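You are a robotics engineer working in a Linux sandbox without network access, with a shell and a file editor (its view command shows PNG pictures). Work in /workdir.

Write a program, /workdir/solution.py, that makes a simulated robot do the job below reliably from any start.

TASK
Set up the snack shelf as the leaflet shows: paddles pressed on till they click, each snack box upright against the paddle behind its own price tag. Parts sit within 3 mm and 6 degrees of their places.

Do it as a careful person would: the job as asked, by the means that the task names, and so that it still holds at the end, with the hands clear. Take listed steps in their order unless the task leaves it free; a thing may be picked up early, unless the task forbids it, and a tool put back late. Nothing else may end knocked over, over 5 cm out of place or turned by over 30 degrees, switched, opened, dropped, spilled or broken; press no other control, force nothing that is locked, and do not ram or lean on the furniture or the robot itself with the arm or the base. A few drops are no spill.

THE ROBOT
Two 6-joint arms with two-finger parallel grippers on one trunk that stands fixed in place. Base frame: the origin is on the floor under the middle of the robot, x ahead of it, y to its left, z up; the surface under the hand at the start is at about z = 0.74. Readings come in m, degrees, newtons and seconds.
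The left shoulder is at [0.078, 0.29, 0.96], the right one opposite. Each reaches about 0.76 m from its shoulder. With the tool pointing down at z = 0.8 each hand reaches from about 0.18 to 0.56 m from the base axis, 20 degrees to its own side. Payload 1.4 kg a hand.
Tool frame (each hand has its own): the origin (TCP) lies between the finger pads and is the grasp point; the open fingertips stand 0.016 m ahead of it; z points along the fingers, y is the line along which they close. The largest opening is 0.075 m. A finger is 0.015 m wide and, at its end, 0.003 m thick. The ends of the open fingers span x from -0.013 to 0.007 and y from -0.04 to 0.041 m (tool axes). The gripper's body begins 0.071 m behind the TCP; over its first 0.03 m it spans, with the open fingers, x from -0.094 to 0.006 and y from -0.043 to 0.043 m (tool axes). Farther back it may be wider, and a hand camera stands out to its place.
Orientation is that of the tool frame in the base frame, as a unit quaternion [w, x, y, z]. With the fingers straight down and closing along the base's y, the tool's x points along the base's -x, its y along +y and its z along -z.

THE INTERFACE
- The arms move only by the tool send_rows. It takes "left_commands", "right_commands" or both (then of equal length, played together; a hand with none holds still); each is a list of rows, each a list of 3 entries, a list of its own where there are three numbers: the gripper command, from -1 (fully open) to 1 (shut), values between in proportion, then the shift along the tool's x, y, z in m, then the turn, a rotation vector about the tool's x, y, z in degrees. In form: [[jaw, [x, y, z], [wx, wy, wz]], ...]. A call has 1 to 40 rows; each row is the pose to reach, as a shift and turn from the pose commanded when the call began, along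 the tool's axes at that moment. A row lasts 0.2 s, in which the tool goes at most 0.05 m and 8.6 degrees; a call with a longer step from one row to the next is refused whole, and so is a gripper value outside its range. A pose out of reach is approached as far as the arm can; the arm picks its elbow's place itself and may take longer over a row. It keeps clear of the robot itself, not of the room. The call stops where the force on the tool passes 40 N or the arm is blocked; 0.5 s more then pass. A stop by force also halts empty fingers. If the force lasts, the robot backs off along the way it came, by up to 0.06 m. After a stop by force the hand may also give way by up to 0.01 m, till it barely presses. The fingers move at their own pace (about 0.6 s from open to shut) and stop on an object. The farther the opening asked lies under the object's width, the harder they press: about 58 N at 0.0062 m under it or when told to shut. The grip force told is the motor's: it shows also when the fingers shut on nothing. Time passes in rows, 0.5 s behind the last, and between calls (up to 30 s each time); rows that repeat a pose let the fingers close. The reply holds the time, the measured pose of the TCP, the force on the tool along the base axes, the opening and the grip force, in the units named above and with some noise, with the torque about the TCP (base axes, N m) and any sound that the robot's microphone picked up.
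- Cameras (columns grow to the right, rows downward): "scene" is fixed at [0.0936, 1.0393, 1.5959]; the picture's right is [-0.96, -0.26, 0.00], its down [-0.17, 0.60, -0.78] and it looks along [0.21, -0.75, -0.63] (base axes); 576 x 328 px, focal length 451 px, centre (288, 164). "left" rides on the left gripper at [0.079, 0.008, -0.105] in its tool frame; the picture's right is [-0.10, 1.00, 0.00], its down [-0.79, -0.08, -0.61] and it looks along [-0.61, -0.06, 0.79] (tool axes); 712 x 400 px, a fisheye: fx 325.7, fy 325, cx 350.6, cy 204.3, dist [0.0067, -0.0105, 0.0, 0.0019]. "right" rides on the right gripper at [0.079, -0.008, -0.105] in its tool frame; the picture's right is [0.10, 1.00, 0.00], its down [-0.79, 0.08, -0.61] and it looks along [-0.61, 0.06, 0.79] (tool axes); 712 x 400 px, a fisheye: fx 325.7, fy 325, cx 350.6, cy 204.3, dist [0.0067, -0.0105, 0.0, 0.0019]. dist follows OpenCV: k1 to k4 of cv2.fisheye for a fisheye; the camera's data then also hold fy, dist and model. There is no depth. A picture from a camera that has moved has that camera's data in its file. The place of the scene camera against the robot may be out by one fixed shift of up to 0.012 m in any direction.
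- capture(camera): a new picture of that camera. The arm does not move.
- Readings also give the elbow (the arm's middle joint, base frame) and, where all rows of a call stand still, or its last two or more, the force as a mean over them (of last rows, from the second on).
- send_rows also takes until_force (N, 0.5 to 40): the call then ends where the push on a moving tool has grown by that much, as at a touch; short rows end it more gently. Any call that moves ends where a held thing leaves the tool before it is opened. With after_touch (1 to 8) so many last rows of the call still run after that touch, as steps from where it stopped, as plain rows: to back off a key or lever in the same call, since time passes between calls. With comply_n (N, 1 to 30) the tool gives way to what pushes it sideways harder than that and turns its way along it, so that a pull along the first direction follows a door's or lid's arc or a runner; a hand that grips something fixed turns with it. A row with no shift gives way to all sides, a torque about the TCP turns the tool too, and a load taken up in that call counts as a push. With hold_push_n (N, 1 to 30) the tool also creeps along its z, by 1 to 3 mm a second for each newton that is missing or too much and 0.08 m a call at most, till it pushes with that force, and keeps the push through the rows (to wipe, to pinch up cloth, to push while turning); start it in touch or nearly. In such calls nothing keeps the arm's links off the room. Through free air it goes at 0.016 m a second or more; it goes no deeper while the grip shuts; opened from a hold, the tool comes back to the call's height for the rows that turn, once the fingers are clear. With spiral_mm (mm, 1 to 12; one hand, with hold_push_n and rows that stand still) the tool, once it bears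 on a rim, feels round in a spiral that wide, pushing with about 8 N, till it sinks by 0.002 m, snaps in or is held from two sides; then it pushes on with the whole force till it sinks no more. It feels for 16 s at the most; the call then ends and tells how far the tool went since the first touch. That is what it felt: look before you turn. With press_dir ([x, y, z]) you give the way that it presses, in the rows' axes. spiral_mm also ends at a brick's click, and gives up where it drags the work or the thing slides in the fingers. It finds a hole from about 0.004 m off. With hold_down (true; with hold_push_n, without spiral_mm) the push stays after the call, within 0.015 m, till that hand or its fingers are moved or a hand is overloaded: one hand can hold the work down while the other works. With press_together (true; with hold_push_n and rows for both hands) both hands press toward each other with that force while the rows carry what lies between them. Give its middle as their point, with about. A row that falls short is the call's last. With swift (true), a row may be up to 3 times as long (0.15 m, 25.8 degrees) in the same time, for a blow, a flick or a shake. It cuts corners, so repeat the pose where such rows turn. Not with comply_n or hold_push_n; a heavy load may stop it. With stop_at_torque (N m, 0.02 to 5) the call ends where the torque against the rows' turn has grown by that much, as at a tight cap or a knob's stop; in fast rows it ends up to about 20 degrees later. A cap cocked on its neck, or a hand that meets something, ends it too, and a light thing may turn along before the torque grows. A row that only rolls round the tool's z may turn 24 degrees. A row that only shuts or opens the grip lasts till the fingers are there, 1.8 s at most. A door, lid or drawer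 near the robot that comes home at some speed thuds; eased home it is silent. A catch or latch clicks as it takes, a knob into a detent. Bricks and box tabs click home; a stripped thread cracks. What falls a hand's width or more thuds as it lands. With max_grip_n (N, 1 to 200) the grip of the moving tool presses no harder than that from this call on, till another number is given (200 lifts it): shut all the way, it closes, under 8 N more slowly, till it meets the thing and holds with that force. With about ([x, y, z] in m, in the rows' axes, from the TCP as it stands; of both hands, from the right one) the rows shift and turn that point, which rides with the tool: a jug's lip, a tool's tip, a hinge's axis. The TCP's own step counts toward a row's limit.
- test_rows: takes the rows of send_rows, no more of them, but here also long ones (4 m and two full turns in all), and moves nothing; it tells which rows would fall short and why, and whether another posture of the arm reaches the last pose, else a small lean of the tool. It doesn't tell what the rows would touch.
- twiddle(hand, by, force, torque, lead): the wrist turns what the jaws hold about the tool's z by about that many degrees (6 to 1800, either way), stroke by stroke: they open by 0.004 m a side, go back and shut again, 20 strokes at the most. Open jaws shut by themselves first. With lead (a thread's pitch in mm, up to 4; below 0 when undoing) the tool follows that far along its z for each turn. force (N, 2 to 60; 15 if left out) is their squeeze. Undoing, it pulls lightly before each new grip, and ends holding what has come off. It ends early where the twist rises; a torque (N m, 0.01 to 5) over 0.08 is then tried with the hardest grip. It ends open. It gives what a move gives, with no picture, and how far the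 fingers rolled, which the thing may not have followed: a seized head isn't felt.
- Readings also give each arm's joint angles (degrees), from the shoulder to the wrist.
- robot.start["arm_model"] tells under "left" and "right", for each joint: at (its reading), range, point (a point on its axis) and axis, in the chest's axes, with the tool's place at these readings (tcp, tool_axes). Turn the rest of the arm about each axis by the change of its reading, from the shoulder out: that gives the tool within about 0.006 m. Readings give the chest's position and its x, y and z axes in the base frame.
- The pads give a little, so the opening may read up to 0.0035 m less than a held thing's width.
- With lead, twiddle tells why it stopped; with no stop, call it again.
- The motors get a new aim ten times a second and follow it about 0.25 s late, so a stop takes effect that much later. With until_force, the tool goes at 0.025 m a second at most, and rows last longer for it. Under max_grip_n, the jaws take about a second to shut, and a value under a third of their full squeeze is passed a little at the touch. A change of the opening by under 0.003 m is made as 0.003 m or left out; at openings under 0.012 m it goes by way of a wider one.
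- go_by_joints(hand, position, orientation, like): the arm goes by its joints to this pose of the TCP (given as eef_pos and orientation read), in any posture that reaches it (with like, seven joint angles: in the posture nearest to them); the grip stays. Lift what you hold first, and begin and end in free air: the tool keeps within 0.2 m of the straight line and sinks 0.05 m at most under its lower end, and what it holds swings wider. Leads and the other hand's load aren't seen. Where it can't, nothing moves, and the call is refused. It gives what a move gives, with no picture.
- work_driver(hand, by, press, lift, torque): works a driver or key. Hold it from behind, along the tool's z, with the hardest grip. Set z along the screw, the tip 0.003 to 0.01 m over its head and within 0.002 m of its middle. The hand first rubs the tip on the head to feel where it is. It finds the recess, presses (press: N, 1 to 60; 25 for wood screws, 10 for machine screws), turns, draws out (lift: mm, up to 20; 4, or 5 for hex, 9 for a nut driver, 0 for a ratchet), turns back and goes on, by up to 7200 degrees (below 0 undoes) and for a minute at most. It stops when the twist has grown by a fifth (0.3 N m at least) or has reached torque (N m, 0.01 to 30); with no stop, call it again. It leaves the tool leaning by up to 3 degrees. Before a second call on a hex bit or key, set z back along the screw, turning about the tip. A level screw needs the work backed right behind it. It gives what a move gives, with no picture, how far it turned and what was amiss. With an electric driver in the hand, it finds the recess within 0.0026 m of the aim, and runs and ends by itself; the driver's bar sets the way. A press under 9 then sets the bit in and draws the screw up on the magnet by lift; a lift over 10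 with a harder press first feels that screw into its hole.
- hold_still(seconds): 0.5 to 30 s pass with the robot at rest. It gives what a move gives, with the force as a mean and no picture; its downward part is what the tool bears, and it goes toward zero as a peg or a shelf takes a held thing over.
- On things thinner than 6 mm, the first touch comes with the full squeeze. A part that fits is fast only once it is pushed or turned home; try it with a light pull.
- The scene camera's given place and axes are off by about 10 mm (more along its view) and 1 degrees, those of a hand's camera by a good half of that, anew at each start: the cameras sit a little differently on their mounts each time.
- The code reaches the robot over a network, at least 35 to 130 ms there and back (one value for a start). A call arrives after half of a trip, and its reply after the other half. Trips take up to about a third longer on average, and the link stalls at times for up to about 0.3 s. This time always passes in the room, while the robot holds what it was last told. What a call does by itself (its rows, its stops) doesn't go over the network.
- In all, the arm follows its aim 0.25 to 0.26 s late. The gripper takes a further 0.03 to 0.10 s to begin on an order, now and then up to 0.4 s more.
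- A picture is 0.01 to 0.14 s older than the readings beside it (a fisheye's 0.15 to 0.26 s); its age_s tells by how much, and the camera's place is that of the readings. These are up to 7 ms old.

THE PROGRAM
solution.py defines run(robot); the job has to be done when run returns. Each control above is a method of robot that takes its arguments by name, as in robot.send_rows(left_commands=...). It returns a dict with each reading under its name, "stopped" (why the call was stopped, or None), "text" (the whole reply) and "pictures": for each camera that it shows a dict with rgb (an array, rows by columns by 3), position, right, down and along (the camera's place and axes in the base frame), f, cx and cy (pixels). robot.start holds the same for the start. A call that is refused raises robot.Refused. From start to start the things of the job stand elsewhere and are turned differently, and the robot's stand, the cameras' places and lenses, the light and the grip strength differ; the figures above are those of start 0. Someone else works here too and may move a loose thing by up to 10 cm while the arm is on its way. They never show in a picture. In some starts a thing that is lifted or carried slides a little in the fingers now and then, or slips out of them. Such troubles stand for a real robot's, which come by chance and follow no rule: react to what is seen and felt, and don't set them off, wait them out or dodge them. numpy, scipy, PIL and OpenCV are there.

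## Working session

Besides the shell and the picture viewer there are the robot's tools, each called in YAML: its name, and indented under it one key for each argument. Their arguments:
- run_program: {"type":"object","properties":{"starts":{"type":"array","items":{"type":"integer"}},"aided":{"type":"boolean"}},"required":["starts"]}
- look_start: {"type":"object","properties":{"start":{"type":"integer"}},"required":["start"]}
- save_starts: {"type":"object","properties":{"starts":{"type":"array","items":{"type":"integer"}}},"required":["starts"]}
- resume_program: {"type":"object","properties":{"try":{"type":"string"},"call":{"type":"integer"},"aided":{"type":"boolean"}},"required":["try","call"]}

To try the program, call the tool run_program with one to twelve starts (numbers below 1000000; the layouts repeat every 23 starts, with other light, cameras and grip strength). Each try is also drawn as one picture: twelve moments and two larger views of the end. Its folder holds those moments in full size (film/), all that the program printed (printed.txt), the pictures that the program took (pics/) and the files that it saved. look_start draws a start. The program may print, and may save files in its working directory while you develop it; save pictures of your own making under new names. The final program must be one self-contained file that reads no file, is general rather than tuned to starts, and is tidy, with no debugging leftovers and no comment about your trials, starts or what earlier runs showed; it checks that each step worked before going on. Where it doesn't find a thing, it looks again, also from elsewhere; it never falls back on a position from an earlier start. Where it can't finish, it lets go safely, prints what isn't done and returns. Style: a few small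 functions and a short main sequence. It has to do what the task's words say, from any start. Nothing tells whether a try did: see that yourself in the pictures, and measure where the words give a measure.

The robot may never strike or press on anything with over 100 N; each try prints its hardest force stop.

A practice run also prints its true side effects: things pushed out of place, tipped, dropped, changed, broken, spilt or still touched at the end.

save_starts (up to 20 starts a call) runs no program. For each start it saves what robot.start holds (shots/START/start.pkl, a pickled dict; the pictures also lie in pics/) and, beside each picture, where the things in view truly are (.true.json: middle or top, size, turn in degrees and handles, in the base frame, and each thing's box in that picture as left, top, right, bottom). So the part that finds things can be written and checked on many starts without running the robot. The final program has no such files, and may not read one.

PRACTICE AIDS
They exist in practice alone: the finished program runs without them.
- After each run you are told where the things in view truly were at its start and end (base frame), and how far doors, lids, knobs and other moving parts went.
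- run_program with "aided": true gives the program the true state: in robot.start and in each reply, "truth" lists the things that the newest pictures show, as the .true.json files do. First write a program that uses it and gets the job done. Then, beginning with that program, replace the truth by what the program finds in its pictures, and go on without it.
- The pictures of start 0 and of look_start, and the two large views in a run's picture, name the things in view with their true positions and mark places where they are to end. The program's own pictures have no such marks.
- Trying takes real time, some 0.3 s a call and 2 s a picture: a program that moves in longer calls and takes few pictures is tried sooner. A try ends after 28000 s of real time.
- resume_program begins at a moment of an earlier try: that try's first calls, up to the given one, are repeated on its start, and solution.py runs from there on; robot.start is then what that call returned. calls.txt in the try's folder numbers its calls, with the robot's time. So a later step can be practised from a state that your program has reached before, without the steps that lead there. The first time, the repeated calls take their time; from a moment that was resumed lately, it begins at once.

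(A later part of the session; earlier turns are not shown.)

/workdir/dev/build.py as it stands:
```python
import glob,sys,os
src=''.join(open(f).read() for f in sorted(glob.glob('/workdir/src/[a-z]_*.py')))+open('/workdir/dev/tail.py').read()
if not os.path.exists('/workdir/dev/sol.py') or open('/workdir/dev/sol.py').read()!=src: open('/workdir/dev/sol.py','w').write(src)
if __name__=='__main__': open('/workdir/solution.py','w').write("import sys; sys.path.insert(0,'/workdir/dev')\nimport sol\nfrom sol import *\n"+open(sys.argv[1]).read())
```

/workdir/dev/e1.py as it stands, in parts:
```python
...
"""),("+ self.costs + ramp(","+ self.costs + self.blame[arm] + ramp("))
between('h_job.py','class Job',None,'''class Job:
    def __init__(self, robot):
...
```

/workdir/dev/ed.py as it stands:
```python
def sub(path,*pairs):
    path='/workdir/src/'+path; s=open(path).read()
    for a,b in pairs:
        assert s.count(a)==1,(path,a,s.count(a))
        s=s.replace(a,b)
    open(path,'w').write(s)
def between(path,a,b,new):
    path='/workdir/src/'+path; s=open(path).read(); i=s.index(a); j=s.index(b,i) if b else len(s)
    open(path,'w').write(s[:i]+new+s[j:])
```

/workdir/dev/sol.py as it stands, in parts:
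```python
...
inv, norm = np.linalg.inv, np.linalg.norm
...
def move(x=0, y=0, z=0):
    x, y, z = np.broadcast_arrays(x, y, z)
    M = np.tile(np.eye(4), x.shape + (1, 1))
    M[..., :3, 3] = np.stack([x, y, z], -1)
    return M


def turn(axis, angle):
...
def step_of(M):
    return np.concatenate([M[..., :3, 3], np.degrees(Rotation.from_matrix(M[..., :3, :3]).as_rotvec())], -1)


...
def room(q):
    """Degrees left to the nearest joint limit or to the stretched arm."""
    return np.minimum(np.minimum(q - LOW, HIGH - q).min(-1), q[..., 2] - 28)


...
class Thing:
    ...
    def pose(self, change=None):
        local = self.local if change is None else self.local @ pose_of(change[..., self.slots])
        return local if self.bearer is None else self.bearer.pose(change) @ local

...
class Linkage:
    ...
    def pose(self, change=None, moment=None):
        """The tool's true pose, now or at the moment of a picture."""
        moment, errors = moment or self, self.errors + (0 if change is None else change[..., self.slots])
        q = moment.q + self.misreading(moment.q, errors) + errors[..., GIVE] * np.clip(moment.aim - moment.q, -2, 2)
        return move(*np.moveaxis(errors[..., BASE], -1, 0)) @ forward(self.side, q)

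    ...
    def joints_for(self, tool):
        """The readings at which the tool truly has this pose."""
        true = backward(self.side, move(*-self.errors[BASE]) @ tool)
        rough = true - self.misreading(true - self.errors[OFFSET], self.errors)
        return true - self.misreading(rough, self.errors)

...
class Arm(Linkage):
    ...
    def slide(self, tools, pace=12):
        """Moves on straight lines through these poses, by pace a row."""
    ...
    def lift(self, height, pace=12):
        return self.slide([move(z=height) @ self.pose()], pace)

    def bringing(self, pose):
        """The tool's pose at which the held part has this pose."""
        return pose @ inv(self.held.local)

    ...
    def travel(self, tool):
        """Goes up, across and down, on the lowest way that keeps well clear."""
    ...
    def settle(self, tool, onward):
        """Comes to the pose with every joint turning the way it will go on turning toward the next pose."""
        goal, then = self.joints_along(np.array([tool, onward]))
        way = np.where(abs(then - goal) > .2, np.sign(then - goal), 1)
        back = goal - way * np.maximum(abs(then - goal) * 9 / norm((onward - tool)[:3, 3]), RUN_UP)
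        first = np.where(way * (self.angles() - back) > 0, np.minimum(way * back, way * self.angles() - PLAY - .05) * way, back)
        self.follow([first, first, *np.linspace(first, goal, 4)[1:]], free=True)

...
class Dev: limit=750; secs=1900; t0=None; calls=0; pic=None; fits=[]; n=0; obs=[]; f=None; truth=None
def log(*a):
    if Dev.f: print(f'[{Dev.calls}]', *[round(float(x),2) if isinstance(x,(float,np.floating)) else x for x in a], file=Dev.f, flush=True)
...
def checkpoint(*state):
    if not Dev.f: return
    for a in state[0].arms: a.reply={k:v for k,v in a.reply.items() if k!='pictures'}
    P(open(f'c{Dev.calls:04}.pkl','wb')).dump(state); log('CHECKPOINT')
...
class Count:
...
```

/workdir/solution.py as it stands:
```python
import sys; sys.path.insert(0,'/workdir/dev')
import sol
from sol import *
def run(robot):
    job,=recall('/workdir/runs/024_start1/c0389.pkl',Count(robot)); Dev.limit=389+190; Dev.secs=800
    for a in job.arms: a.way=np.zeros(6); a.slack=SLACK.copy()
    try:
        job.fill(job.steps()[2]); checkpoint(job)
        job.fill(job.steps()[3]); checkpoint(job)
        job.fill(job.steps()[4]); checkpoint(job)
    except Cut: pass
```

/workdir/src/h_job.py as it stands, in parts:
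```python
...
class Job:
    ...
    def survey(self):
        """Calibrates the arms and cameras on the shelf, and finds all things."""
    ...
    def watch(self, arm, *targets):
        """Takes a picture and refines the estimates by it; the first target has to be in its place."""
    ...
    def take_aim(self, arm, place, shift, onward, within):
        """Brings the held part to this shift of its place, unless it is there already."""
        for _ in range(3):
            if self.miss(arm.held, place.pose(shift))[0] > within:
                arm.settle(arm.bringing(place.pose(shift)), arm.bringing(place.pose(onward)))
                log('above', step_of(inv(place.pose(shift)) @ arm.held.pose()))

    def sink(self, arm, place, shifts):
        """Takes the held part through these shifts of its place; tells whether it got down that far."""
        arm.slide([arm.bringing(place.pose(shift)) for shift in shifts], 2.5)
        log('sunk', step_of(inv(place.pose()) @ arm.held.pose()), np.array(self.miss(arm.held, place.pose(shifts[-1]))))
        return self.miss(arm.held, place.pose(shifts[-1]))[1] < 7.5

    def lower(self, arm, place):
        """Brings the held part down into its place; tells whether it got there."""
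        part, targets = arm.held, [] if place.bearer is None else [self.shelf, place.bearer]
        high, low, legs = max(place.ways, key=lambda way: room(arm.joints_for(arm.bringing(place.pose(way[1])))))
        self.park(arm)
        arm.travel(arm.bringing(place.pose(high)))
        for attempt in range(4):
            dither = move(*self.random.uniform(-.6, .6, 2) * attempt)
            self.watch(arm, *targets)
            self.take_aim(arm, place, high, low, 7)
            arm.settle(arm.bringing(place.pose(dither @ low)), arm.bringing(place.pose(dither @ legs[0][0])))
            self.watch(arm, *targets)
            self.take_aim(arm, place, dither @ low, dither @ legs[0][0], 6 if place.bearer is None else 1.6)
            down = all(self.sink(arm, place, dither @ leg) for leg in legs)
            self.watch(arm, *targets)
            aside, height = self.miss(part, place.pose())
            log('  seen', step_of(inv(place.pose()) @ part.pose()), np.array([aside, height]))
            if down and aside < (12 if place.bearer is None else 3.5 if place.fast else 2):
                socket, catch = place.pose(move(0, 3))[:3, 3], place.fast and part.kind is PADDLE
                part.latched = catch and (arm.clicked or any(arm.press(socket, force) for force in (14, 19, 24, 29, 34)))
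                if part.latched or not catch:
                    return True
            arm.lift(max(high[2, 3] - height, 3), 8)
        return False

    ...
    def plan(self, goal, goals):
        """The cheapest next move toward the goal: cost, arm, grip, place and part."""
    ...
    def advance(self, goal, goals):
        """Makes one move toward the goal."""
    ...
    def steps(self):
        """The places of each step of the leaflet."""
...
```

```bash
cd /workdir; ./lg 027 389 580 "fit|CHECKP" | head -220
```

```text
[389] PLAN divider 1.8 right False to [527.8 15.3 12.3]
[390] moved [ 8.5 -5.1 -2.7 2.3 0.2 -0.5] [ 1. -1. 1. -1. 1. 1.] 47.63 [9.1, 7.2, 1.3]
[392] moved [-3.5 -0.5 -0.4 1.4 -3.8 -2.4] [-1. 1. 1. -1. -1. -1.] 47.22 [0.3, 0.7, 2.5]
[392] above [-2.2 -0.8 0.4 0.2 -0.1 0. ]
[393] moved [-1.9 2. -1.2 4. 1.9 0.4] [-1. 1. 1. -1. 1. -1.] 48.98 [-2.3, -0.9, 1.7]
[395] moved [-2.2 -1.8 0.2 1.2 -1.7 1.3] [-1. 1. 1. -1. 1. -1.] 48.96 [-0.3, 1.1, 2.8]
[395] above [-1.3 -0.7 1.4 0.1 -0.2 -0.3]
[396] moved [-3. -5.5 9.6 -6.5 0.3 -2.3] [-1. 1. 1. -1. 1. -1.] 48.96 [-2.2, -1.7, 2.3]
[396] above [-3. -1.4 0.7 -0.2 -0. -0.1]
[397] moved [-0.2 -3.1 3.9 -3.6 0.4 1. ] [-1. 1. 1. -1. 1. -1.] 48.96 [-0.7, 0.5, 2.9]
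[397] above [ 0.2 -0.7 1.3 -0.3 -0.2 -0.1]
[398] moved [ 1.8 -5.5 6.4 -3.1 3.9 1.4] [-1. 1. 1. -1. 1. -1.] 49.64 [0.2, 1.6, 3.4]
[398] sunk [ 0.3 0.4 29.3 -0.4 0.1 -0.1] [0.6 2.8]
[399] moved [2.3 2.1 0.2 4. 1.9 1.8] [-1. 1. 1. -1. -1. -1.] 50.02 [-6.5, -3.2, 0.5]
[399] sunk [-0.1 -0.4 8.6 0.4 0.4 -0. ] [ 3.1 -1.8]
[400] moved [ 3.2 -5.7 -6.4 19.5 2.2 2.9] [-1. 1. 1. -1. -1. -1.] 51.01 [0.0, 2.0, 5.9]
[400] sunk [ 0. -0.5 2.8 0.5 0.4 -0. ] [4.5 7.6]
[401] seen [-0.1 -0.1 2. 0.8 0.5 0.1] [0.3 3.1]
[402] moved [-1.8 12.7 -4.9 4.1 -1.5 -2.2] [-1. 1. -1. 1. -1. -1.] 35.04 [-8.6, -6.6, -4.3]
[404] moved [ 2.1 -1.2 0. -1.4 0.6 0.2] [-1. 1. 1. -1. -1. -1.] 47.16 [-0.9, 1.2, 2.4]
[404] above [ 1.9 -0.1 1.6 -0.3 -0.1 0.2]
[405] moved [-1. 4.5 -6.2 7.1 -0.9 1. ] [-1. 1. 1. -1. 1. -1.] 48.76 [-2.5, -1.0, 1.0]
[407] moved [-1.6 -3.7 6.6 -2.3 -2.1 -4.8] [-1. 1. 1. -1. 1. -1.] 48.53 [-1.4, -0.3, 2.9]
[407] above [-1.9 0.6 0.1 0.2 0.1 0.4]
[408] moved [-0.6 -6.3 12.8 -5.8 1.5 -0. ] [-1. 1. 1. -1. 1. -1.] 48.53 [-1.4, -1.7, 2.6]
[408] above [-2.2 1. -0.3 -0. 0.1 -0.1]
[409] moved [-0.6 1.3 -5.9 6.9 0.3 -0.3] [-1. 1. 1. -1. 1. -1.] 48.53 [-2.8, -2.1, 2.2]
[409] above [-1. 0.2 1.3 0.2 0.2 -0.1]
[410] moved [ 2.3 3.4 -6.8 6.3 2.8 0.3] [-1. 1. 1. -1. 1. -1.] 49.23 [0.5, 1.0, 2.6]
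[410] sunk [ 0.5 0.5 27. 0.1 0.4 0.1] [1.4 0.1]
[411] moved [ 4.5 2.5 -11. 15.6 4.1 -0.1] [-1. 1. 1. -1. 1. -1.] 49.61 [-3.1, -0.3, 2.9]
[411] sunk [ 0.8 -0.4 13.1 0.3 0.7 0.3] [3.9 2.6]
[412] moved [ 6. -3.8 -8.8 20.8 6.9 0.3] [-1. 1. 1. -1. -1. -1.] 50.61 [-1.7, 2.1, 6.7]
[412] sunk [ 0.3 -0.5 2.4 0.3 1. 0.3] [5.1 6.9]
[413] seen [-0.3 -0.3 1.9 0.5 1. 0.1] [0.6 2.6]
[416] moved [-0.4 5.1 -6.4 2.2 0.2 -1.3] [ 0. -1. -1. 1. 0. 0.] 43.05 [0.6, 0.3, -4.1]
[417] released [-0.1 0. -0. -0. 0. 0.1]
[417] PLAN yellow tag 7.7 right 50 to [432.2 148.7 13.4]
[418] moved [-1.3 6. -1.7 0.7 0.1 0.1] [-1. 1. 1. -1. -1. -1.] 139.99 [1.5, 0.8, 4.4]
[420] moved [ 2.6 3.6 0.1 -1. 3.7 -1.6] [ 1. 1. 1. -1. 1. 1.] 142.35 [-0.1, -2.2, 4.0]
[421] hover miss [ 2.6 0.2 1.1 0.2 0.4 -0.3]
[422] moved [ 2.9 0.9 -0.8 4.7 1.4 -0.4] [ 1. 1. 1. -1. -1. 1.] 143.18 [1.6, -1.6, 2.9]
[423] grip [-1.6 -1.7 -0.2 0.1 -0.5 0.2] 49.1 17.7
[424] moved [ 1.3 -10.2 -4.5 3.9 -2. 3. ] [ 1. -1. -1. 1. -1. 1.] 141.81 [-2.1, -1.6, -5.7]
[425] PLAN yellow tag 8.1 right False to [432.2 148.7 13.4]
[426] moved [ 9.2 -5. 0.7 -2.9 0.5 -1.4] [ 1. 1. 1. -1. 1. 1.] 76.9 [0.3, 0.8, 4.1]
[428] moved [-0.9 -6.7 4.4 -0.3 -3. -1.5] [ 1. 1. 1. -1. 1. 1.] 76.38 [0.0, -0.5, 2.8]
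[428] above [ 0.3 -0.3 3.7 0.1 -0.3 0.2]
[429] moved [-2.6 -4.2 1.1 1.4 -4. -1.3] [ 1. 1. 1. -1. 1. 1.] 77.75 [0.1, -0.8, 3.3]
[431] moved [-0.9 1.1 -7.1 5.8 -0.8 0.1] [ 1. 1. 1. -1. 1. 1.] 77.46 [0.7, 0.5, 3.4]
[431] above [ 1.3 -1.6 1.5 0. -0. -0.1]
[432] moved [-1.8 -0.2 -0.1 -0.4 -2.1 -2.7] [ 1. 1. 1. -1. 1. 1.] 77.46 [1.2, 0.2, 4.1]
[432] above [-0.7 -1.1 0.1 0.1 0. 0.1]
[433] moved [-1.3 0.9 -5.7 -2.7 3.7 3.8] [-1. 1. -1. 1. -1. 1.] 73.91 [-6.4, -9.9, 0.9]
[433] sunk [ 7.7 -2.4 17.3 -5.7 -12.7 -1.1] [4.9 3.6]
[434] moved [ 5.5 -14.9 -13.8 16.3 10.7 2.8] [ 1. 1. -1. -1. 1. -1.] 44.39 [-4.1, -5.4, 6.7]
[434] sunk [ 5. -1. 18.1 -1.5 -0.7 -0. ] [ 6.2 22.5]
[435] seen [ 4.7 -1.5 17. -1.9 -0.5 -0. ] [ 5. 17.3]
[436] moved [-0. 2.2 3.5 -0.4 0.1 -3.3] [ 1. -1. -1. 1. 1. -1.] 37.44 [0.2, -1.4, -4.8]
[438] moved [ 1.7 -0.5 1.6 -0.2 4.7 3.6] [ 1. 1. 1. -1. 1. 1.] 77.41 [-0.5, -1.1, 3.7]
[440] moved [-1.3 -2.4 2. -8.1 4.9 2.1] [-1. 1. -1. 1. -1. 1.] 73.46 [-6.3, -9.9, 1.8]
[440] sunk [ 5.5 -2.6 16.8 -5.8 -12.6 -1. ] [3.9 3.2]
[441] moved [ 5.3 -19.4 -4.1 10.1 7.7 1.4] [ 1. 1. -1. -1. 1. -1.] 43.43 [-9.8, -14.7, 6.2]
[441] sunk [ 3.9 -0.8 17.5 -1.4 -0.8 0.1] [ 5.5 21.9]
[442] seen [ 3.4 -1.5 16.8 -1.7 -0.6 0.1] [ 3.7 17.1]
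[443] moved [ -1.1 7.9 -11. 6.7 -1.4 -2. ] [ 1. -1. -1. 1. 1. -1.] 37.4 [1.1, -0.8, -4.9]
[445] moved [ 4.9 0.8 2.2 18.2 -8.7 3.7] [ 1. 1. 1. -1. 1. 1.] 76.62 [-0.3, 1.0, 3.0]
[447] moved [ 4.5 0.8 1.6 19.8 -8.3 1. ] [ 1. 1. 1. -1. 1. 1.] 76.81 [-1.3, 0.2, 2.4]
[447] above [-3.9 11.8 -4.3 2. 1.2 0.7]
[448] moved [-1.9 -0.1 -2.5 0.3 -4.8 2.5] [ 1. 1. 1. -1. 1. 1.] 76.81 [0.8, 0.5, 3.5]
[448] above [ 1.6 -1.2 0.8 0.2 -0.6 -0.2]
[449] moved [-0.6 -0.6 4.6 -6. -0.5 -1.1] [ 1. 1. 1. -1. 1. 1.] 76.82 [1.1, 0.9, 3.5]
[449] above [-0.6 -0.2 -0.8 -0.1 -0.1 0. ]
[450] moved [-0.1 -2.5 -2.7 -4.5 7.7 1.5] [-1. 1. -1. 1. -1. 1.] 73.22 [-6.2, -9.4, 0.6]
[450] sunk [ 8.6 -3.3 19.3 -6.1 -12.5 -1. ] [4.8 5.7]
[451] moved [ 4.8 -16.8 -8.5 8.9 9.6 -0.7] [ 1. 1. -1. -1. 1. -1.] 43.15 [-9.6, -15.6, 5.6]
[451] sunk [ 6.7 -2.8 17.7 -1.6 -0.9 0.1] [ 6.9 22.1]
[452] seen [ 6.8 -2. 16.8 -1.5 -0.8 0.2] [ 7.2 17.2]
[453] moved [-0.5 2.9 1.2 -1.1 0.5 -2.1] [ 1. -1. -1. 1. 1. -1.] 36.63 [1.1, -0.1, -4.4]
[455] moved [ 5.5 1.6 -0.5 25. -5.7 2.4] [ 1. 1. 1. -1. 1. 1.] 78.14 [-1.2, -0.5, 3.6]
[457] moved [ 7.2 1.1 4.1 15.4 -7.3 -0.5] [ 1. 1. 1. -1. 1. 1.] 78.36 [-0.4, 0.3, 4.0]
[457] above [-2.5 13.5 -5.1 1.8 1.2 1. ]
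[458] moved [ 1.3 0.7 2.2 -3.1 0.5 -3.3] [ 1. 1. 1. -1. 1. 1.] 78.36 [0.1, -0.1, 3.2]
[458] above [-0.1 1.3 -1.2 -0. 0.2 0.4]
[459] moved [ 0.1 -6.1 -3.2 -3.9 10.7 -0.7] [-1. 1. -1. 1. -1. 1.] 74.88 [-7.5, -9.8, 2.8]
[459] sunk [ 5.7 -5.5 23.2 -6.5 -12.5 -1. ] [6.1 9.6]
[460] seen [ 7.2 -3.6 22.6 -5.9 -12.7 -0.8] [ 8.7 28.3]
[461] moved [-1.4 2.8 -3.1 0.4 -3.1 2.4] [-1. -1. -1. 1. -1. 1.] 73.13 [-0.9, -0.6, -4.4]
[461] PLAN yellow tag 16.8 right False to [431.8 149.6 13.5]
[462] moved [ 3.3 0.4 -2.1 1.6 2.4 0.2] [ 1. 1. 1. -1. 1. -1.] 77.19 [0.7, 0.2, 3.7]
[464] moved [-1.2 0.6 -4.5 5.1 1.3 0.1] [ 1. 1. 1. -1. 1. 1.] 78.6 [0.7, 0.4, 3.2]
[466] moved [ 0.7 -4. -7.5 0.4 12.2 -0.2] [-1. 1. -1. 1. -1. 1.] 75.17 [-6.4, -9.7, 3.7]
[466] sunk [ 7.4 -3.7 23. -6.5 -12.3 -1. ] [6. 9.5]
[467] seen [ 8.8 -2.4 22.6 -6.2 -12.4 -0.9] [ 9.7 28.2]
[468] moved [-1.3 2.8 -5.7 4.8 -4.1 3.7] [-1. -1. -1. 1. -1. 1.] 73.02 [-0.5, 0.0, -4.3]
[470] moved [-0.7 -1.8 7.5 -6.6 -1. -1.2] [ 1. 1. 1. -1. 1. 1.] 79.14 [0.4, 0.0, 3.1]
[472] moved [ 1. -0.1 3.2 -3.3 1.4 1.9] [ 1. 1. 1. -1. 1. 1.] 78.88 [0.9, -0.3, 3.2]
[472] above [-0.1 0.9 -0.7 -0.1 -0.1 -0.1]
[473] moved [ 0.2 -1.2 0.3 -6.4 9. 3.2] [-1. 1. -1. 1. -1. 1.] 75.53 [-5.9, -9.2, 2.0]
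[473] sunk [ 5.5 -2.1 16.7 -6. -12.4 -1.2] [3.6 3.1]
[474] moved [ 4.1 -16.8 -12.2 18.1 7.1 -1.2] [ 1. 1. -1. -1. 1. -1.] 48.2 [-6.0, -9.3, 5.8]
[474] sunk [ 2.8 -1.2 18.1 -1.1 -0.4 0.2] [ 4.4 22.3]
[475] seen [ 3.3 -1.5 17.3 -1.2 -0.3 0.2] [ 3.8 17.5]
[476] moved [ 0.8 9.1 -12.9 10. 3.8 -1.1] [ 1. -1. -1. 1. 1. -1.] 42.42 [1.2, 0.0, -4.7]
[478] moved [-0.7 3. -9.7 9.3 -2.3 4.7] [ 1. 1. 1. -1. 1. 1.] 79.47 [1.0, 0.9, 3.1]
[480] moved [-0.9 -2.1 -0.8 -8.7 7. 0.8] [-1. 1. -1. 1. -1. 1.] 75.84 [-7.3, -9.8, 0.9]
[480] sunk [ 7.2 -2.5 18.6 -6.1 -12.7 -1. ] [5.4 4.9]
[481] moved [ 4.8 -12.1 -19.7 18.2 12.6 -4.2] [ 1. 1. -1. -1. 1. -1.] 48.85 [-11.2, -14.9, 5.6]
[481] sunk [ 4.3 -2.4 18.3 -1.7 -0.2 0.2] [ 6.2 22.4]
[482] seen [ 4.9 -1.6 17.3 -1.7 -0.2 0.3] [ 5.2 17.4]
[483] moved [-0.3 1.7 4.1 -1.4 -0.1 -2.5] [ 1. -1. -1. 1. 1. -1.] 42.37 [0.2, -0.1, -4.1]
[485] moved [ 4.2 0.1 3. 22.5 -10.4 -1.4] [ 1. 1. 1. -1. 1. 1.] 79.58 [-1.8, -1.0, 3.2]
[487] moved [ 4.6 -0.4 5.8 16. -12.7 -1.3] [ 1. 1. 1. -1. 1. 1.] 79.41 [-2.1, -1.5, 3.5]
[487] above [-3.6 13.1 -5.3 2.2 1.1 1.1]
[488] moved [ 5.4 -2.5 7.8 14. -11.5 -3.7] [ 1. 1. 1. -1. 1. 1.] 79.41 [-2.3, -1.9, 2.9]
[488] above [-3.2 13. -4. 2. 1.2 1.3]
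[489] moved [-1.7 -2.1 -0.7 3.3 -1.7 -0.8] [ 1. 1. 1. -1. 1. 1.] 79.41 [1.1, 0.0, 3.0]
[489] above [-0.6 -1.1 1.7 0.1 0. -0. ]
[490] moved [-0.1 -4.6 -7. 0.1 10.6 -1.2] [-1. 1. -1. 1. -1. 1.] 76.1 [-6.3, -10.2, 3.4]
[490] sunk [ 6.2 -5.5 23.2 -6.4 -12.4 -1. ] [6.2 9.6]
[491] seen [ 7.4 -4.1 22.6 -6.1 -12.4 -0.8] [ 9.1 28.2]
[492] moved [-2. 0.9 -0.7 1.2 -2.7 0. ] [-1. -1. -1. 1. -1. 1.] 74.05 [-0.3, -1.8, -3.9]
[492] PLAN yellow tag 24.4 right False to [431.7 149.5 13.6]
[493] moved [ 3. 0.2 -2.4 0.8 0. -3.8] [ 1. 1. 1. -1. 1. -1.] 78.31 [0.0, 1.4, 2.2]
[495] moved [-1.3 1.3 -1.2 1.8 -0. -0.3] [ 1. 1. 1. -1. 1. 1.] 79.55 [-0.3, 0.2, 3.7]
[497] moved [ -0. -2.1 2.8 -11. 10.6 0.7] [-1. 1. -1. 1. -1. 1.] 76.16 [-6.6, -9.3, 2.2]
[497] sunk [ 5.8 -2.6 17.2 -6.3 -12.4 -1.1] [4.5 3.6]
[498] moved [ 5.2 -11.5 -16.3 5.9 22.4 -4.8] [ 1. 1. -1. -1. 1. -1.] 49.59 [-8.8, -12.0, 5.9]
[498] sunk [ 4.9 -6.9 18.4 -2.8 -0.3 -0.1] [ 9.3 22.6]
[499] seen [ 5.4 -6.5 17.4 -3. -0.3 -0. ] [ 8.6 17.6]
[500] moved [ 0.1 5.2 -5.6 5.4 1.9 -1.2] [ 1. -1. -1. 1. 1. -1.] 43.8 [1.2, -0.9, -4.2]
[502] moved [-0.7 -0.4 3.9 -4.5 1.2 -2.7] [ 1. 1. 1. -1. 1. 1.] 79.57 [0.6, -1.8, 3.3]
[504] moved [-1.8 -1.4 3.8 -4.4 0.1 -0.5] [ 1. 1. 1. -1. 1. 1.] 79.27 [1.2, -0.5, 2.7]
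[504] above [-1.4 -1.4 0.1 -0.2 -0.1 -0.1]
[505] moved [-1.4 -0.1 -0.1 -1.4 -1. 0.7] [ 1. 1. 1. -1. 1. 1.] 79.27 [0.7, -0.1, 3.9]
[505] above [-0. -1.3 0.2 -0. -0.2 -0.1]
[506] moved [ 0.5 -3.2 2.8 -11.6 8.8 2.6] [-1. 1. -1. 1. -1. 1.] 76.0 [-5.6, -8.4, 2.8]
[506] sunk [ 7.3 -2.6 18.2 -6.3 -12.7 -1.1] [4.4 4.5]
[507] moved [ 4.6 -17.5 -9.1 12.7 10.7 -4.3] [ 1. 1. -1. -1. 1. -1.] 49.35 [-8.5, -12.8, 7.0]
[507] sunk [ 3.3 -2.3 17.9 -1.6 -0.2 0.3] [ 4.8 22.1]
[508] seen [ 4. -1.8 17.2 -1.5 -0.2 0.4] [ 4.5 17.4]
[509] moved [ 1.4 3. -1.7 0.2 0.6 -3. ] [ 1. -1. -1. 1. 1. -1.] 44.19 [1.2, 0.2, -3.8]
[511] moved [ 2.3 -0.7 0.2 3.1 2.1 2.6] [ 1. 1. 1. -1. 1. 1.] 79.44 [0.5, 0.5, 2.8]
[513] moved [-0.6 -2.4 -0. 1.8 -1.9 -0.7] [ 1. 1. 1. -1. 1. 1.] 79.17 [0.6, 1.0, 2.9]
[513] above [ 0.4 -0.4 1.7 0.1 -0.1 0.1]
[514] moved [ 0.4 1.3 -7.9 0.6 6.5 4.3] [-1. 1. -1. 1. -1. 1.] 75.91 [-6.4, -8.7, 1.6]
[514] sunk [ 9.1 -2.2 17.7 -5.8 -12.5 -1.1] [4.4 4.1]
[515] moved [ 5.5 -18.8 -4.7 9.8 11.8 -3.5] [ 1. 1. -1. -1. 1. -1.] 49.3 [-8.6, -13.9, 6.7]
[515] sunk [ 4.6 -1.8 17.5 -1.7 -0.3 0.3] [ 4.8 21.7]
[516] seen [ 4.9 -1.6 17.2 -1.7 -0.3 0.3] [ 5.3 17.4]
[517] moved [ 0.4 6.4 -4.5 2.2 1.8 -2.5] [ 1. -1. -1. 1. 1. -1.] 44.67 [0.7, -1.3, -5.3]
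[519] moved [ 0.6 -0.9 2.9 -3.4 0.1 1.5] [ 1. 1. 1. -1. 1. 1.] 80.62 [1.1, 0.3, 4.0]
[521] moved [-1.5 -0.3 -4.3 -6.5 8.7 -1.2] [-1. 1. -1. 1. -1. 1.] 77.04 [-5.4, -10.1, 1.6]
[521] sunk [ 6.1 -2.6 18.6 -6.3 -12.4 -1. ] [6.3 5. ]
[522] moved [ 5. -12.2 -18.1 14.7 14.3 -4.4] [ 1. 1. -1. -1. 1. -1.] 51.23 [-9.5, -14.8, 5.2]
[522] sunk [ 4.3 -1.9 18. -1.9 -0.2 0.2] [ 6.9 22.1]
[523] seen [ 4.5 -1.6 17.3 -2. -0.2 0.3] [ 4.9 17.4]
[524] moved [-0.9 7. -9.5 5.7 -0.4 -3.8] [ 1. -1. -1. 1. 1. -1.] 45.37 [1.4, -0.2, -4.1]
[524] PLAN yellow tag 32.1 right False to [431.6 149.8 13.6]
[525] moved [ 2. 1.8 -2.5 0.2 2.6 1.3] [ 1. 1. 1. -1. 1. 1.] 78.52 [-0.6, 1.5, 3.7]
[527] moved [-1.7 -0.2 0.6 -1.8 -3.9 -2.6] [ 1. 1. 1. -1. 1. 1.] 79.72 [1.3, 0.6, 3.6]
[529] moved [ -0.8 -1.5 2.5 -11.4 6.7 2.2] [-1. 1. -1. 1. -1. 1.] 76.48 [-4.8, -8.4, 2.2]
[529] sunk [ 6.5 -2.4 16.6 -6. -12.7 -1.1] [4.4 2.9]
[530] moved [ 4.7 -16.5 -9.9 12. 9.8 -4.4] [ 1. 1. -1. -1. 1. -1.] 50.32 [-9.4, -14.0, 6.4]
[530] sunk [ 4. -2. 17.5 -1.5 -0.4 0.4] [ 5.5 21.7]
[531] seen [ 4.6 -1.7 17.1 -1.6 -0.4 0.4] [ 5.1 17.3]
[532] moved [ 1.6 0.4 7.3 -3.9 1.6 -0.3] [ 1. -1. -1. 1. 1. -1.] 45.24 [0.6, -0.7, -4.2]
[534] moved [-0.8 -1.2 2.9 -2.9 -0.4 -0.7] [ 1. 1. 1. -1. 1. 1.] 80.08 [1.1, 0.1, 3.6]
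[536] moved [-0.3 0.1 -2.9 -6.7 6.5 -0.3] [-1. 1. -1. 1. -1. 1.] 76.65 [-5.5, -10.5, 0.8]
[536] sunk [ 6.8 -2.4 17.2 -6. -12.4 -0.9] [4.7 3.6]
[537] moved [ 5.5 -10.5 -18.2 7.7 21.8 -5.8] [ 1. 1. -1. -1. 1. -1.] 50.61 [-6.6, -13.2, 5.7]
[537] sunk [ 4.7 -6.5 18.2 -2.8 -0.2 0. ] [ 9. 22.3]
[538] seen [ 5.6 -5.6 17.3 -3.1 -0.1 0.1] [ 8. 17.4]
[539] moved [ 2.3 8.6 -9. 7.7 2.1 -2.6] [ 1. -1. -1. 1. 1. -1.] 44.75 [1.2, -1.3, -5.2]
[541] moved [ 1.3 1.7 -2.8 2.1 2.2 -0.3] [ 1. 1. 1. -1. 1. 1.] 80.52 [0.9, -0.5, 3.5]
[543] moved [-1.8 -2.7 -0.1 -8.8 7.1 0.3] [-1. 1. -1. 1. -1. 1.] 77.36 [-5.3, -9.3, 2.4]
[543] sunk [ 5.2 -2.8 18.9 -6.2 -12.6 -1.1] [5.8 5.2]
[544] moved [ 4.2 -15.3 -9.7 5.8 9.3 -4. ] [ 1. 1. -1. -1. 1. -1.] 51.78 [-8.7, -13.7, 6.3]
[544] sunk [ 4.8 -2.5 17.2 -1.8 -0.8 0.3] [ 7.9 21.6]
[545] seen [ 4.8 -1.8 17. -1.8 -0.8 0.4] [ 5.2 17.4]
[546] moved [ 2. 0.8 3.2 -0.1 2.3 -1.4] [ 1. -1. -1. 1. 1. -1.] 46.94 [-0.8, -1.4, -3.6]
[548] moved [ 2.2 -0.8 -1.1 2.8 -1. 3.8] [ 1. 1. 1. -1. 1. 1.] 80.77 [1.3, -0.2, 3.8]
[550] moved [ 0.6 3.2 -3.6 3.1 0.6 -0.2] [ 1. 1. 1. -1. 1. 1.] 80.72 [1.6, 0.5, 2.2]
[550] above [-0.1 0.7 -1.5 0.1 0.3 0.1]
[551] moved [ -1.5 -2.7 -1.2 -10.2 7.9 -1.8] [-1. 1. -1. 1. -1. 1.] 77.56 [-5.2, -9.4, 2.0]
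[551] sunk [ 5.9 -2.8 19.8 -6.4 -12.7 -0.9] [6.5 6.1]
[552] moved [ 4. -13.1 -15.8 14.4 13. -4.6] [ 1. 1. -1. -1. 1. -1.] 52.16 [-8.7, -13.4, 6.2]
[552] sunk [ 2.6 -2.2 17.5 -1.8 -0.3 0.2] [ 6.2 21.6]
[553] seen [ 3. -1.7 17.1 -1.8 -0.2 0.2] [ 3.6 17.3]
[554] moved [-0. 5.8 -4.5 2.4 3.6 -4. ] [ 1. -1. -1. 1. 1. -1.] 46.66 [0.3, -1.5, -3.5]
[554] PLAN yellow tag 39.8 right False to [431.5 149.8 13.6]
[555] moved [ 1. 1.4 -1.9 0.8 3.9 1.2] [ 1. 1. 1. -1. 1. 1.] 78.76 [1.5, 0.0, 3.1]
[557] moved [ 1.1 1.1 -2.8 1.5 4.1 -1.2] [ 1. 1. 1. -1. 1. 1.] 79.88 [0.7, 0.7, 1.6]
[559] moved [-1.1 -1. -2.9 -6.1 4.1 0.8] [-1. 1. -1. 1. -1. 1.] 76.62 [-4.6, -8.0, 1.9]
[559] sunk [ 7.4 -2.5 18. -5.8 -12.7 -0.9] [4.9 4.3]
[560] moved [ 3.4 -15.2 -13.1 15.3 10. -4.8] [ 1. 1. -1. -1. 1. -1.] 50.62 [-6.4, -10.8, 5.6]
[560] sunk [ 2.9 -2.9 17.8 -1.5 -0.2 0.3] [ 5.1 21.9]
[561] seen [ 3.8 -1.8 17.2 -1.5 -0.1 0.4] [ 4.4 17.3]
[562] moved [ 0.7 2.9 -0.6 0.5 0.3 -2.5] [ 1. -1. -1. 1. 1. -1.] 45.21 [1.1, -0.1, -4.6]
[564] moved [-0.1 3.7 -6.3 8.7 -1.3 1.6] [ 1. 1. 1. -1. 1. 1.] 80.55 [0.6, -1.3, 3.2]
[566] moved [ -0.3 -5.3 3.8 -11.6 7.7 1.2] [-1. 1. -1. 1. -1. 1.] 76.96 [-6.1, -8.1, 1.2]
[566] sunk [ 6.3 -2.5 19.6 -6.3 -12.8 -1. ] [4.6 5.9]
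[567] moved [ 4.7 -15.5 -12.5 13.7 11.7 -4.2] [ 1. 1. -1. -1. 1. -1.] 51.23 [-9.5, -15.5, 6.6]
[567] sunk [ 3.4 -2.4 17.8 -1.7 -0.3 0.3] [ 5.6 22. ]
[568] seen [ 3.5 -1.8 17.2 -1.7 -0.2 0.4] [ 4.1 17.3]
[569] moved [-0. 4.3 -0.6 0.9 0.9 -2.7] [ 1. -1. -1. 1. 1. -1.] 45.99 [1.0, -0.3, -4.3]
[571] moved [-1. -2.6 2.9 0.6 -1.5 -2.4] [ 1. 1. 1. -1. 1. 1.] 80.17 [0.1, -0.5, 3.1]
[573] moved [-0.4 -0.7 3.2 -1.8 0.6 -0.2] [ 1. 1. 1. -1. 1. 1.] 80.01 [0.3, 0.0, 3.5]
[573] above [-1.4 0.2 -0.5 -0. 0.1 -0. ]
[574] moved [ 0.3 -2.8 -1.7 -9.9 7.9 -1.3] [-1. 1. -1. 1. -1. 1.] 76.83 [-4.9, -8.3, 2.5]
[574] sunk [ 9. -2.4 20.1 -6.4 -12.7 -0.8] [5.9 6.5]
[575] moved [ 5.3 -10.2 -21.9 16.9 13. -5.6] [ 1. 1. -1. -1. 1. -1.] 51.06 [-9.2, -15.2, 6.1]
[575] sunk [ 5.8 -2.7 17.9 -1.8 -0.2 0.4] [ 7.2 22. ]
[576] seen [ 6. -1.8 17.2 -1.8 -0.1 0.5] [ 6.4 17.3]
[577] moved [ 0.9 7.3 -10.9 6.9 0.2 -1.2] [ 1. -1. -1. 1. 1. -1.] 44.78 [0.6, 0.2, -3.3]
[579] moved [-0.7 -2.8 5.5 -5.1 -1.9 1.6] [ 1. 1. 1. -1. 1. 1.] 81.05 [0.7, 0.0, 2.8]
[579] CUT OFF
```

```bash
cat > /tmp/e.py <<'EOF'
from ed import *
sub('h_job.py',('''        arm.travel(arm.bringing(place.pose(high)))
        for attempt in range(4):
            dither = move(*self.random.uniform(-.6, .6, 2) * attempt)
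''','''        for attempt in range(4):
            dither = move(*self.random.uniform(-.6, .6, 2) * attempt)
            arm.travel(arm.bringing(place.pose(high)))
'''),('[1] < 7.5','[1] < 8.5'))
EOF
cd /workdir/dev; PYTHONPATH=. python3 /tmp/e.py
cat > x8.py <<'EOF'
def designs(side,face):
    def c(x,y,h,tilt,lean): return move(x*side,y*face,h)@turn(1,tilt*side)@turn(0,-lean*face)@move(-25*side,-2*face)
    D={}
    for name,t,l in ('A',4,7),('B',4,3),('C',4,0),('E',7,7):
        D[name]=(c(21,-2,45,t,l),c(21,-1.5,23,t,l),[c(21,-1.5,11,t,l),c(21,11,10,t,l),c(36,8,9,t,l),c(35,5,3,min(t,3),min(l,2)),c(30,3,-6,min(t,3),min(l,2))])
    return D
def run(robot):
    job=Job(Count(robot)); Dev.limit=260; Dev.secs=900; res={}
    try:
        job.survey(); goals=job.steps()[3]
        goal=min(goals,key=lambda g: job.plan(g,goals)[0]); job.advance(goal,goals)
        arm=[a for a in job.arms if a.held][0]; part=arm.held; place=job.plan(goal,goals)[3]; checkpoint(job)
        for k,(side,face,dx,dy) in enumerate([(1,1,0,0),(-1,-1,0,0),(1,-1,1.5,1.5),(-1,1,-1.5,1.5),(1,1,-1.5,-1.5),(-1,-1,1.5,1.5),(1,-1,0,-1.5),(-1,1,0,-1.5)]):
            for name,(high,low,legs) in designs(side,face).items():
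                at=lambda s: arm.bringing(place.pose(move(dx,dy)@s))
                if room(arm.joints_for(at(low)))<2: continue
                arm.travel(at(high)); arm.settle(at(low),at(legs[0])); job.watch(arm,job.shelf)
                job.take_aim(arm,place,move(dx,dy)@low,move(dx,dy)@legs[0],1.6)
                arm.slide([at(s) for s in legs],2.5)
                e=step_of(inv(place.pose())@part.pose()); log('RESULT',name,side,face,dx,dy,e); res.setdefault(name,[]).append(int(e[2]))
                arm.lift(32-e[2],6)
    except Cut: pass
    print(res)
EOF
python3 build.py x8.py
```

```text
(no output)
```

run_program:
  starts: [2,5,13]
  aided: true

```text
start 2: the program ran to its end; ended at 593 s after 247 calls; force stops 0; side effects: snack tag2 is still touched; picture: runs/028_start2/film.png
truly, at the start (base frame, m): spare snack shelf middle [0.495, -0.003, 0.775], turned -90.0 degrees; lane divider middle [0.372, -0.193, 0.775], turned -75.0 degrees; lane divider middle [0.383, -0.236, 0.775], turned -75.0 degrees; pusher track middle [0.346, 0.206, 0.755], turned 84.0 degrees; yellow price tag middle [0.441, -0.315, 0.761], turned -90.0 degrees; yellow oat bites box middle [0.45, 0.317, 0.787], turned -81.0 degrees; pusher track middle [0.578, 0.316, 0.755], turned -2.0 degrees; red price tag middle [0.369, -0.315, 0.761], turned -90.0 degrees; red raisins box middle [0.421, 0.416, 0.787], turned -55.0 degrees; pusher track middle [0.255, 0.366, 0.755], turned -172.0 degrees; green price tag middle [0.405, -0.315, 0.761], turned -90.0 degrees; green apple chips box middle [0.27, -0.388, 0.787], turned -68.0 degrees; pusher paddle middle [0.7, -0.305, 0.777], turned -104.0 degrees; pusher paddle middle [0.609, -0.283, 0.777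], turned -74.0 degrees; pusher paddle middle [0.447, -0.422, 0.753], turned -110.0 degrees; tag block middle [0.405, -0.315, 0.747], turned -90.0 degrees
truly, at the end (base frame, m): spare snack shelf middle [0.495, -0.003, 0.775], turned -90.0 degrees; lane divider middle [0.372, -0.193, 0.775], turned -75.0 degrees; lane divider middle [0.383, -0.236, 0.775], turned -75.0 degrees; pusher track middle [0.346, 0.206, 0.755], turned 84.0 degrees; yellow price tag middle [0.44, -0.315, 0.761], turned -90.0 degrees; yellow oat bites box middle [0.45, 0.317, 0.787], turned -81.0 degrees; pusher track middle [0.578, 0.316, 0.755], turned -2.0 degrees; red price tag middle [0.407, -0.003, 0.802], turned -89.0 degrees; red raisins box middle [0.421, 0.416, 0.787], turned -55.0 degrees; pusher track middle [0.255, 0.366, 0.755], turned -172.0 degrees; green price tag middle [0.404, -0.315, 0.761], turned -90.0 degrees; green apple chips box middle [0.27, -0.388, 0.787], turned -68.0 degrees; pusher paddle middle [0.7, -0.305, 0.777], turned -104.0 degrees; pusher paddle middle [0.609, -0.283, 0.777], turned -74.0 degrees; pusher paddle middle [0.447, -0.422, 0.753], turned -110.0 degrees; divider rack middle [0.377, -0.214, 0.75], turned 15.0 degrees
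{'A': [6, 6, 17, 5, 5, 5], 'B': [7, 15, 17, 17, 15, 5, 14], 'C': [6, 4, 17, 6, 5, 4, 5, 6], 'E': [6, 5, 17, 5, 4, 5]}

start 5: the program ran to its end; ended at 309 s after 128 calls; force stops 0; side effects: snack tag2 is still touched; picture: runs/028_start5/film.png
truly, at the start (base frame, m): spare snack shelf middle [0.418, -0.092, 0.775], turned -172.0 degrees; lane divider middle [0.492, -0.236, 0.775], turned -88.0 degrees; lane divider middle [0.493, -0.28, 0.775], turned -88.0 degrees; pusher track middle [0.234, 0.196, 0.755], turned 137.0 degrees; yellow price tag middle [0.361, -0.344, 0.761], turned -95.0 degrees; yellow oat bites box middle [0.459, 0.265, 0.787], turned 131.0 degrees; pusher track middle [0.643, 0.325, 0.755], turned 13.0 degrees; red price tag middle [0.289, -0.337, 0.761], turned -95.0 degrees; red raisins box middle [0.469, 0.424, 0.787], turned 82.0 degrees; pusher track middle [0.603, 0.149, 0.755], turned 139.0 degrees; green price tag middle [0.325, -0.34, 0.761], turned -95.0 degrees; green apple chips box middle [0.352, -0.427, 0.787], turned -89.0 degrees; pusher paddle middle [0.655, -0.312, 0.777], turned -103.0 degrees; pusher paddle middle [0.536, -0.398, 0.777], turned -67.0 degrees; pusher paddle middle [0.449, -0.448, 0.777], turned -88.0 degrees; tag block middle [0.325, -0.34, 0.747], turned -95.0 degrees
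truly, at the end (base frame, m): spare snack shelf middle [0.418, -0.092, 0.775], turned -172.0 degrees; lane divider middle [0.492, -0.236, 0.775], turned -88.0 degrees; lane divider middle [0.493, -0.28, 0.775], turned -88.0 degrees; pusher track middle [0.234, 0.196, 0.755], turned 137.0 degrees; yellow price tag middle [0.363, -0.344, 0.761], turned -95.0 degrees; yellow oat bites box middle [0.459, 0.265, 0.787], turned 131.0 degrees; pusher track middle [0.643, 0.325, 0.755], turned 13.0 degrees; red price tag middle [0.41, -0.001, 0.802], turned 7.0 degrees; red raisins box middle [0.469, 0.424, 0.787], turned 82.0 degrees; pusher track middle [0.603, 0.149, 0.755], turned 139.0 degrees; green price tag middle [0.327, -0.34, 0.761], turned -95.0 degrees; green apple chips box middle [0.352, -0.437, 0.787], turned -89.0 degrees; pusher paddle middle [0.655, -0.312, 0.777], turned -103.0 degrees; pusher paddle middle [0.536, -0.398, 0.777], turned -67.0 degrees; pusher paddle middle [0.449, -0.448, 0.777], turned -88.0 degrees; divider rack middle [0.492, -0.258, 0.75], turned 2.0 degrees
{'A': [21, 6, 6, 6], 'B': [7, 6, 6], 'C': [5, 6, -3], 'E': [6, 6, 6]}

start 13: the program crashed; ended at 207 s after 128 calls; force stops 0; side effects: none; picture: runs/028_start13/film.png
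truly, at the start (base frame, m): spare snack shelf middle [0.494, -0.062, 0.775], turned -84.0 degrees; lane divider middle [0.457, -0.256, 0.775], turned -93.0 degrees; lane divider middle [0.455, -0.3, 0.775], turned -93.0 degrees; pusher track middle [0.521, 0.173, 0.755], turned 86.0 degrees; yellow price tag middle [0.491, -0.365, 0.761], turned -90.0 degrees; yellow oat bites box middle [0.341, 0.393, 0.787], turned -54.0 degrees; pusher track middle [0.332, 0.021, 0.755], turned 170.0 degrees; red price tag middle [0.419, -0.365, 0.761], turned -90.0 degrees; red raisins box middle [0.396, 0.273, 0.787], turned -97.0 degrees; pusher track middle [0.653, 0.278, 0.755], turned -175.0 degrees; green price tag middle [0.455, -0.365, 0.761], turned -90.0 degrees; green apple chips box middle [0.479, -0.493, 0.787], turned -78.0 degrees; pusher paddle middle [0.6, -0.322, 0.777], turned -88.0 degrees; pusher paddle middle [0.596, -0.392, 0.777], turned -92.0 degrees; pusher paddle middle [0.564, -0.473, 0.777], turned -53.0 degrees; tag block middle [0.455, -0.365, 0.747], turned -90.0 degrees
truly, at the end (base frame, m): spare snack shelf middle [0.494, -0.062, 0.775], turned -84.0 degrees; lane divider middle [0.457, -0.256, 0.775], turned -93.0 degrees; lane divider middle [0.455, -0.3, 0.775], turned -93.0 degrees; pusher track middle [0.521, 0.173, 0.755], turned 86.0 degrees; yellow price tag middle [0.491, -0.365, 0.761], turned -90.0 degrees; yellow oat bites box middle [0.341, 0.393, 0.787], turned -54.0 degrees; pusher track middle [0.332, 0.021, 0.755], turned 170.0 degrees; red price tag middle [0.419, -0.365, 0.761], turned -90.0 degrees; red raisins box middle [0.396, 0.273, 0.787], turned -97.0 degrees; pusher track middle [0.653, 0.278, 0.755],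 turned -175.0 degrees; green price tag middle [0.455, -0.365, 0.761], turned -90.0 degrees; green apple chips box middle [0.479, -0.493, 0.787], turned -78.0 degrees; pusher paddle middle [0.6, -0.322, 0.777], turned -88.0 degrees; pusher paddle middle [0.596, -0.392, 0.777], turned -92.0 degrees; pusher paddle middle [0.564, -0.473, 0.777], turned -53.0 degrees; tag block middle [0.455, -0.365, 0.747], turned -90.0 degrees
Traceback (most recent call last):
  File "solution.py", line 15, in run
    arm=[a for a in job.arms if a.held][0]; part=arm.held; place=job.plan(goal,goals)[3]; checkpoint(job)
        ~~~~~~~~~~~~~~~~~~~~~~~~~~~~~~~^^^
IndexError: list index out of range
```

```bash
cd /workdir; ./lg 028_start2 | grep RESULT; ./lg 028_start5 | grep RESULT;  ./lg 028_start13 | grep -E "STOCK|PLAN|LOOK|ERR" | head -24
```

```text
[98] RESULT A 1 1 0 0 [ 0.7 0.6 6.7 2.4 -4.3 -0.3]
[106] RESULT B 1 1 0 0 [ 0.1 -0. 7. 2.6 -4.6 -0.4]
[111] RESULT C 1 1 0 0 [-0.4 -0.5 6.3 0.2 -4.7 -0.1]
[119] RESULT E 1 1 0 0 [ 0.3 0.2 6.6 2.5 -4.5 -0.3]
[124] RESULT A -1 -1 0 0 [ 0.4 0.4 6.3 -2.1 3.7 0.1]
[129] RESULT B -1 -1 0 0 [ 0.7 -0.3 15.9 -1.4 2.6 -0.1]
[136] RESULT C -1 -1 0 0 [ 1. 1.3 4.9 0.8 3. -0.2]
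[141] RESULT E -1 -1 0 0 [ 0.7 1. 5.1 -1.2 3. -0. ]
[147] RESULT A 1 -1 1.5 1.5 [-1.9 -3.5 17.7 -2.7 -4.5 0.1]
[152] RESULT B 1 -1 1.5 1.5 [-3.7 -2. 17.1 -2.8 -3.5 0.2]
[157] RESULT C 1 -1 1.5 1.5 [-0.7 -4.2 17.5 -1. -4.5 -0.3]
[162] RESULT E 1 -1 1.5 1.5 [-0.6 -3.7 17.9 -3. -4.3 0. ]
[167] RESULT C -1 1 -1.5 1.5 [-0.1 -1.2 6.5 0.5 4. -0.2]
[172] RESULT A 1 1 -1.5 -1.5 [ 0.8 0.1 5.7 1.7 -4.3 -0.2]
[177] RESULT B 1 1 -1.5 -1.5 [-1.6 -2.9 17. 1.2 -4.5 -0.2]
[183] RESULT C 1 1 -1.5 -1.5 [ 0.2 -0.3 5.4 -0.1 -4.4 -0.3]
[188] RESULT E 1 1 -1.5 -1.5 [ 0.1 -0. 5.7 2.3 -4.3 -0.2]
[194] RESULT A -1 -1 1.5 1.5 [ 1. 1.4 5.1 -1.2 2.7 0.1]
[199] RESULT B -1 -1 1.5 1.5 [ 0.2 -1.8 15.6 -1.1 2.4 -0.1]
[204] RESULT C -1 -1 1.5 1.5 [ 0.4 1.2 4.5 1. 2.9 -0.3]
[209] RESULT E -1 -1 1.5 1.5 [-0.5 0.2 4.5 -0.8 2.9 -0.1]
[215] RESULT A 1 -1 0 -1.5 [ 1. 0.4 5.7 -2.3 -4.1 0.1]
[220] RESULT B 1 -1 0 -1.5 [ 0.3 0.1 5.6 -2.7 -3.9 0.3]
[225] RESULT C 1 -1 0 -1.5 [-0.2 -0. 5.4 -0.4 -3.8 -0.1]
[232] RESULT E 1 -1 0 -1.5 [ 0.8 -0.4 5.7 -2.9 -4.1 0.2]
[238] RESULT B -1 1 0 -1.5 [-2.2 -1.6 14.2 1. 4.3 -0.3]
[246] RESULT C -1 1 0 -1.5 [ 0.3 -1.3 6. -0.3 3.7 0. ]
[57] RESULT A 1 1 0 0 [-2.9 -0.8 21.2 -1.9 5. -0.3]
[62] RESULT B 1 1 0 0 [ 0.3 1.5 7.8 -1.8 4.3 -0.1]
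[68] RESULT C 1 1 0 0 [-0.4 0.6 5.9 0.2 4.5 -0. ]
[73] RESULT E 1 1 0 0 [-0.2 -0.6 6.9 -2.2 4.4 0.2]
[78] RESULT A 1 -1 1.5 1.5 [-0.2 -1.8 6.2 1.9 4.7 0.2]
[83] RESULT B 1 -1 1.5 1.5 [-0.2 -0.7 6.3 2.1 4.7 0.1]
[88] RESULT C 1 -1 1.5 1.5 [ 0.1 -0.7 6.5 -0.1 4.8 -0.1]
[95] RESULT E 1 -1 1.5 1.5 [-0. -0.3 6.6 2.2 4.3 0.2]
[101] RESULT A -1 1 -1.5 1.5 [ 0.4 -0. 6.3 -1.6 -3.4 -0.1]
[108] RESULT A 1 1 -1.5 -1.5 [-0. 0.6 6.4 -1.3 4.2 0.4]
[114] RESULT B 1 1 -1.5 -1.5 [ 0.2 1.2 6.6 -1.2 4.3 0.1]
[122] RESULT C 1 1 -1.5 -1.5 [ 5.3 -12. -3.4 -1.6 3.6 -0.1]
[127] RESULT E 1 1 -1.5 -1.5 [ 0.6 0.3 6.6 -1.7 3.7 0.2]
[44] STOCK shelf [495.3 -58.1 0. ] -84 [117. 90.]
[44] STOCK leaflet [ 668.9 -110.1 0. ] -89 [110. 86.]
[44] STOCK yellow box [337.1 396.2 -0. ] 126 [107. 87.]
[44] STOCK red box [393.6 276.3 -0. ] 84 [125. 91.]
[44] STOCK green box [ 485.7 -491. -0. ] 103 [117. 84.]
[44] STOCK track [652. 283.9 -0. ] -174 [128. 95.]
[44] STOCK track [332.9 22.2 0. ] 171 [127. 95.]
[44] STOCK track [520. 177.6 0. ] 86 [125. 91.]
[44] STOCK tag block MISSING
[44] STOCK yellow tag MISSING
[44] STOCK red tag MISSING
[44] STOCK green tag MISSING
[44] STOCK divider [ 457.6 -298.6 4. ] 88 [109. 88.]
[44] STOCK divider [ 459.9 -253.8 4. ] 88 [106. 82.]
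[44] STOCK rack MISSING
[44] STOCK paddle [ 569.1 -469.6 -0. ] -52 [117. 87.]
[44] STOCK paddle [ 602.8 -317.4 -0. ] -87 [114. 82.]
[44] STOCK paddle [ 599.8 -388. -0. ] -91 [105. 75.]
[44] ERR [-0.6 0.5 0.9 0.8 -0.5 3.4] [-0. -0.3 0.8 0.7] [-0.4 0.1 0. -0.1 -0.1 -0.2] [0.4 1.7 1.1] [-0.2 -4.3 0. -0.9 0.6 0.3]
[44] ERR [ 1.2 -1.1 1.7 -2.4 0.8 -1.4] [ 0. -0.2 0.9 0.6] [-0.3 -0. -0. -0.1 -0.2 -0.1] [-3.7 -1.8 -1.3] [ 1.9 3.1 -7.2 -0.4 0. -0.6]
[44] LOOK AGAIN None
[86] STOCK shelf [495. -57.8 0. ] -84 [117. 90.]
[86] STOCK leaflet [ 669.4 -110.3 0. ] -88 [110. 86.]
[86] STOCK yellow box [337.2 396.6 0. ] 126 [107. 87.]
```

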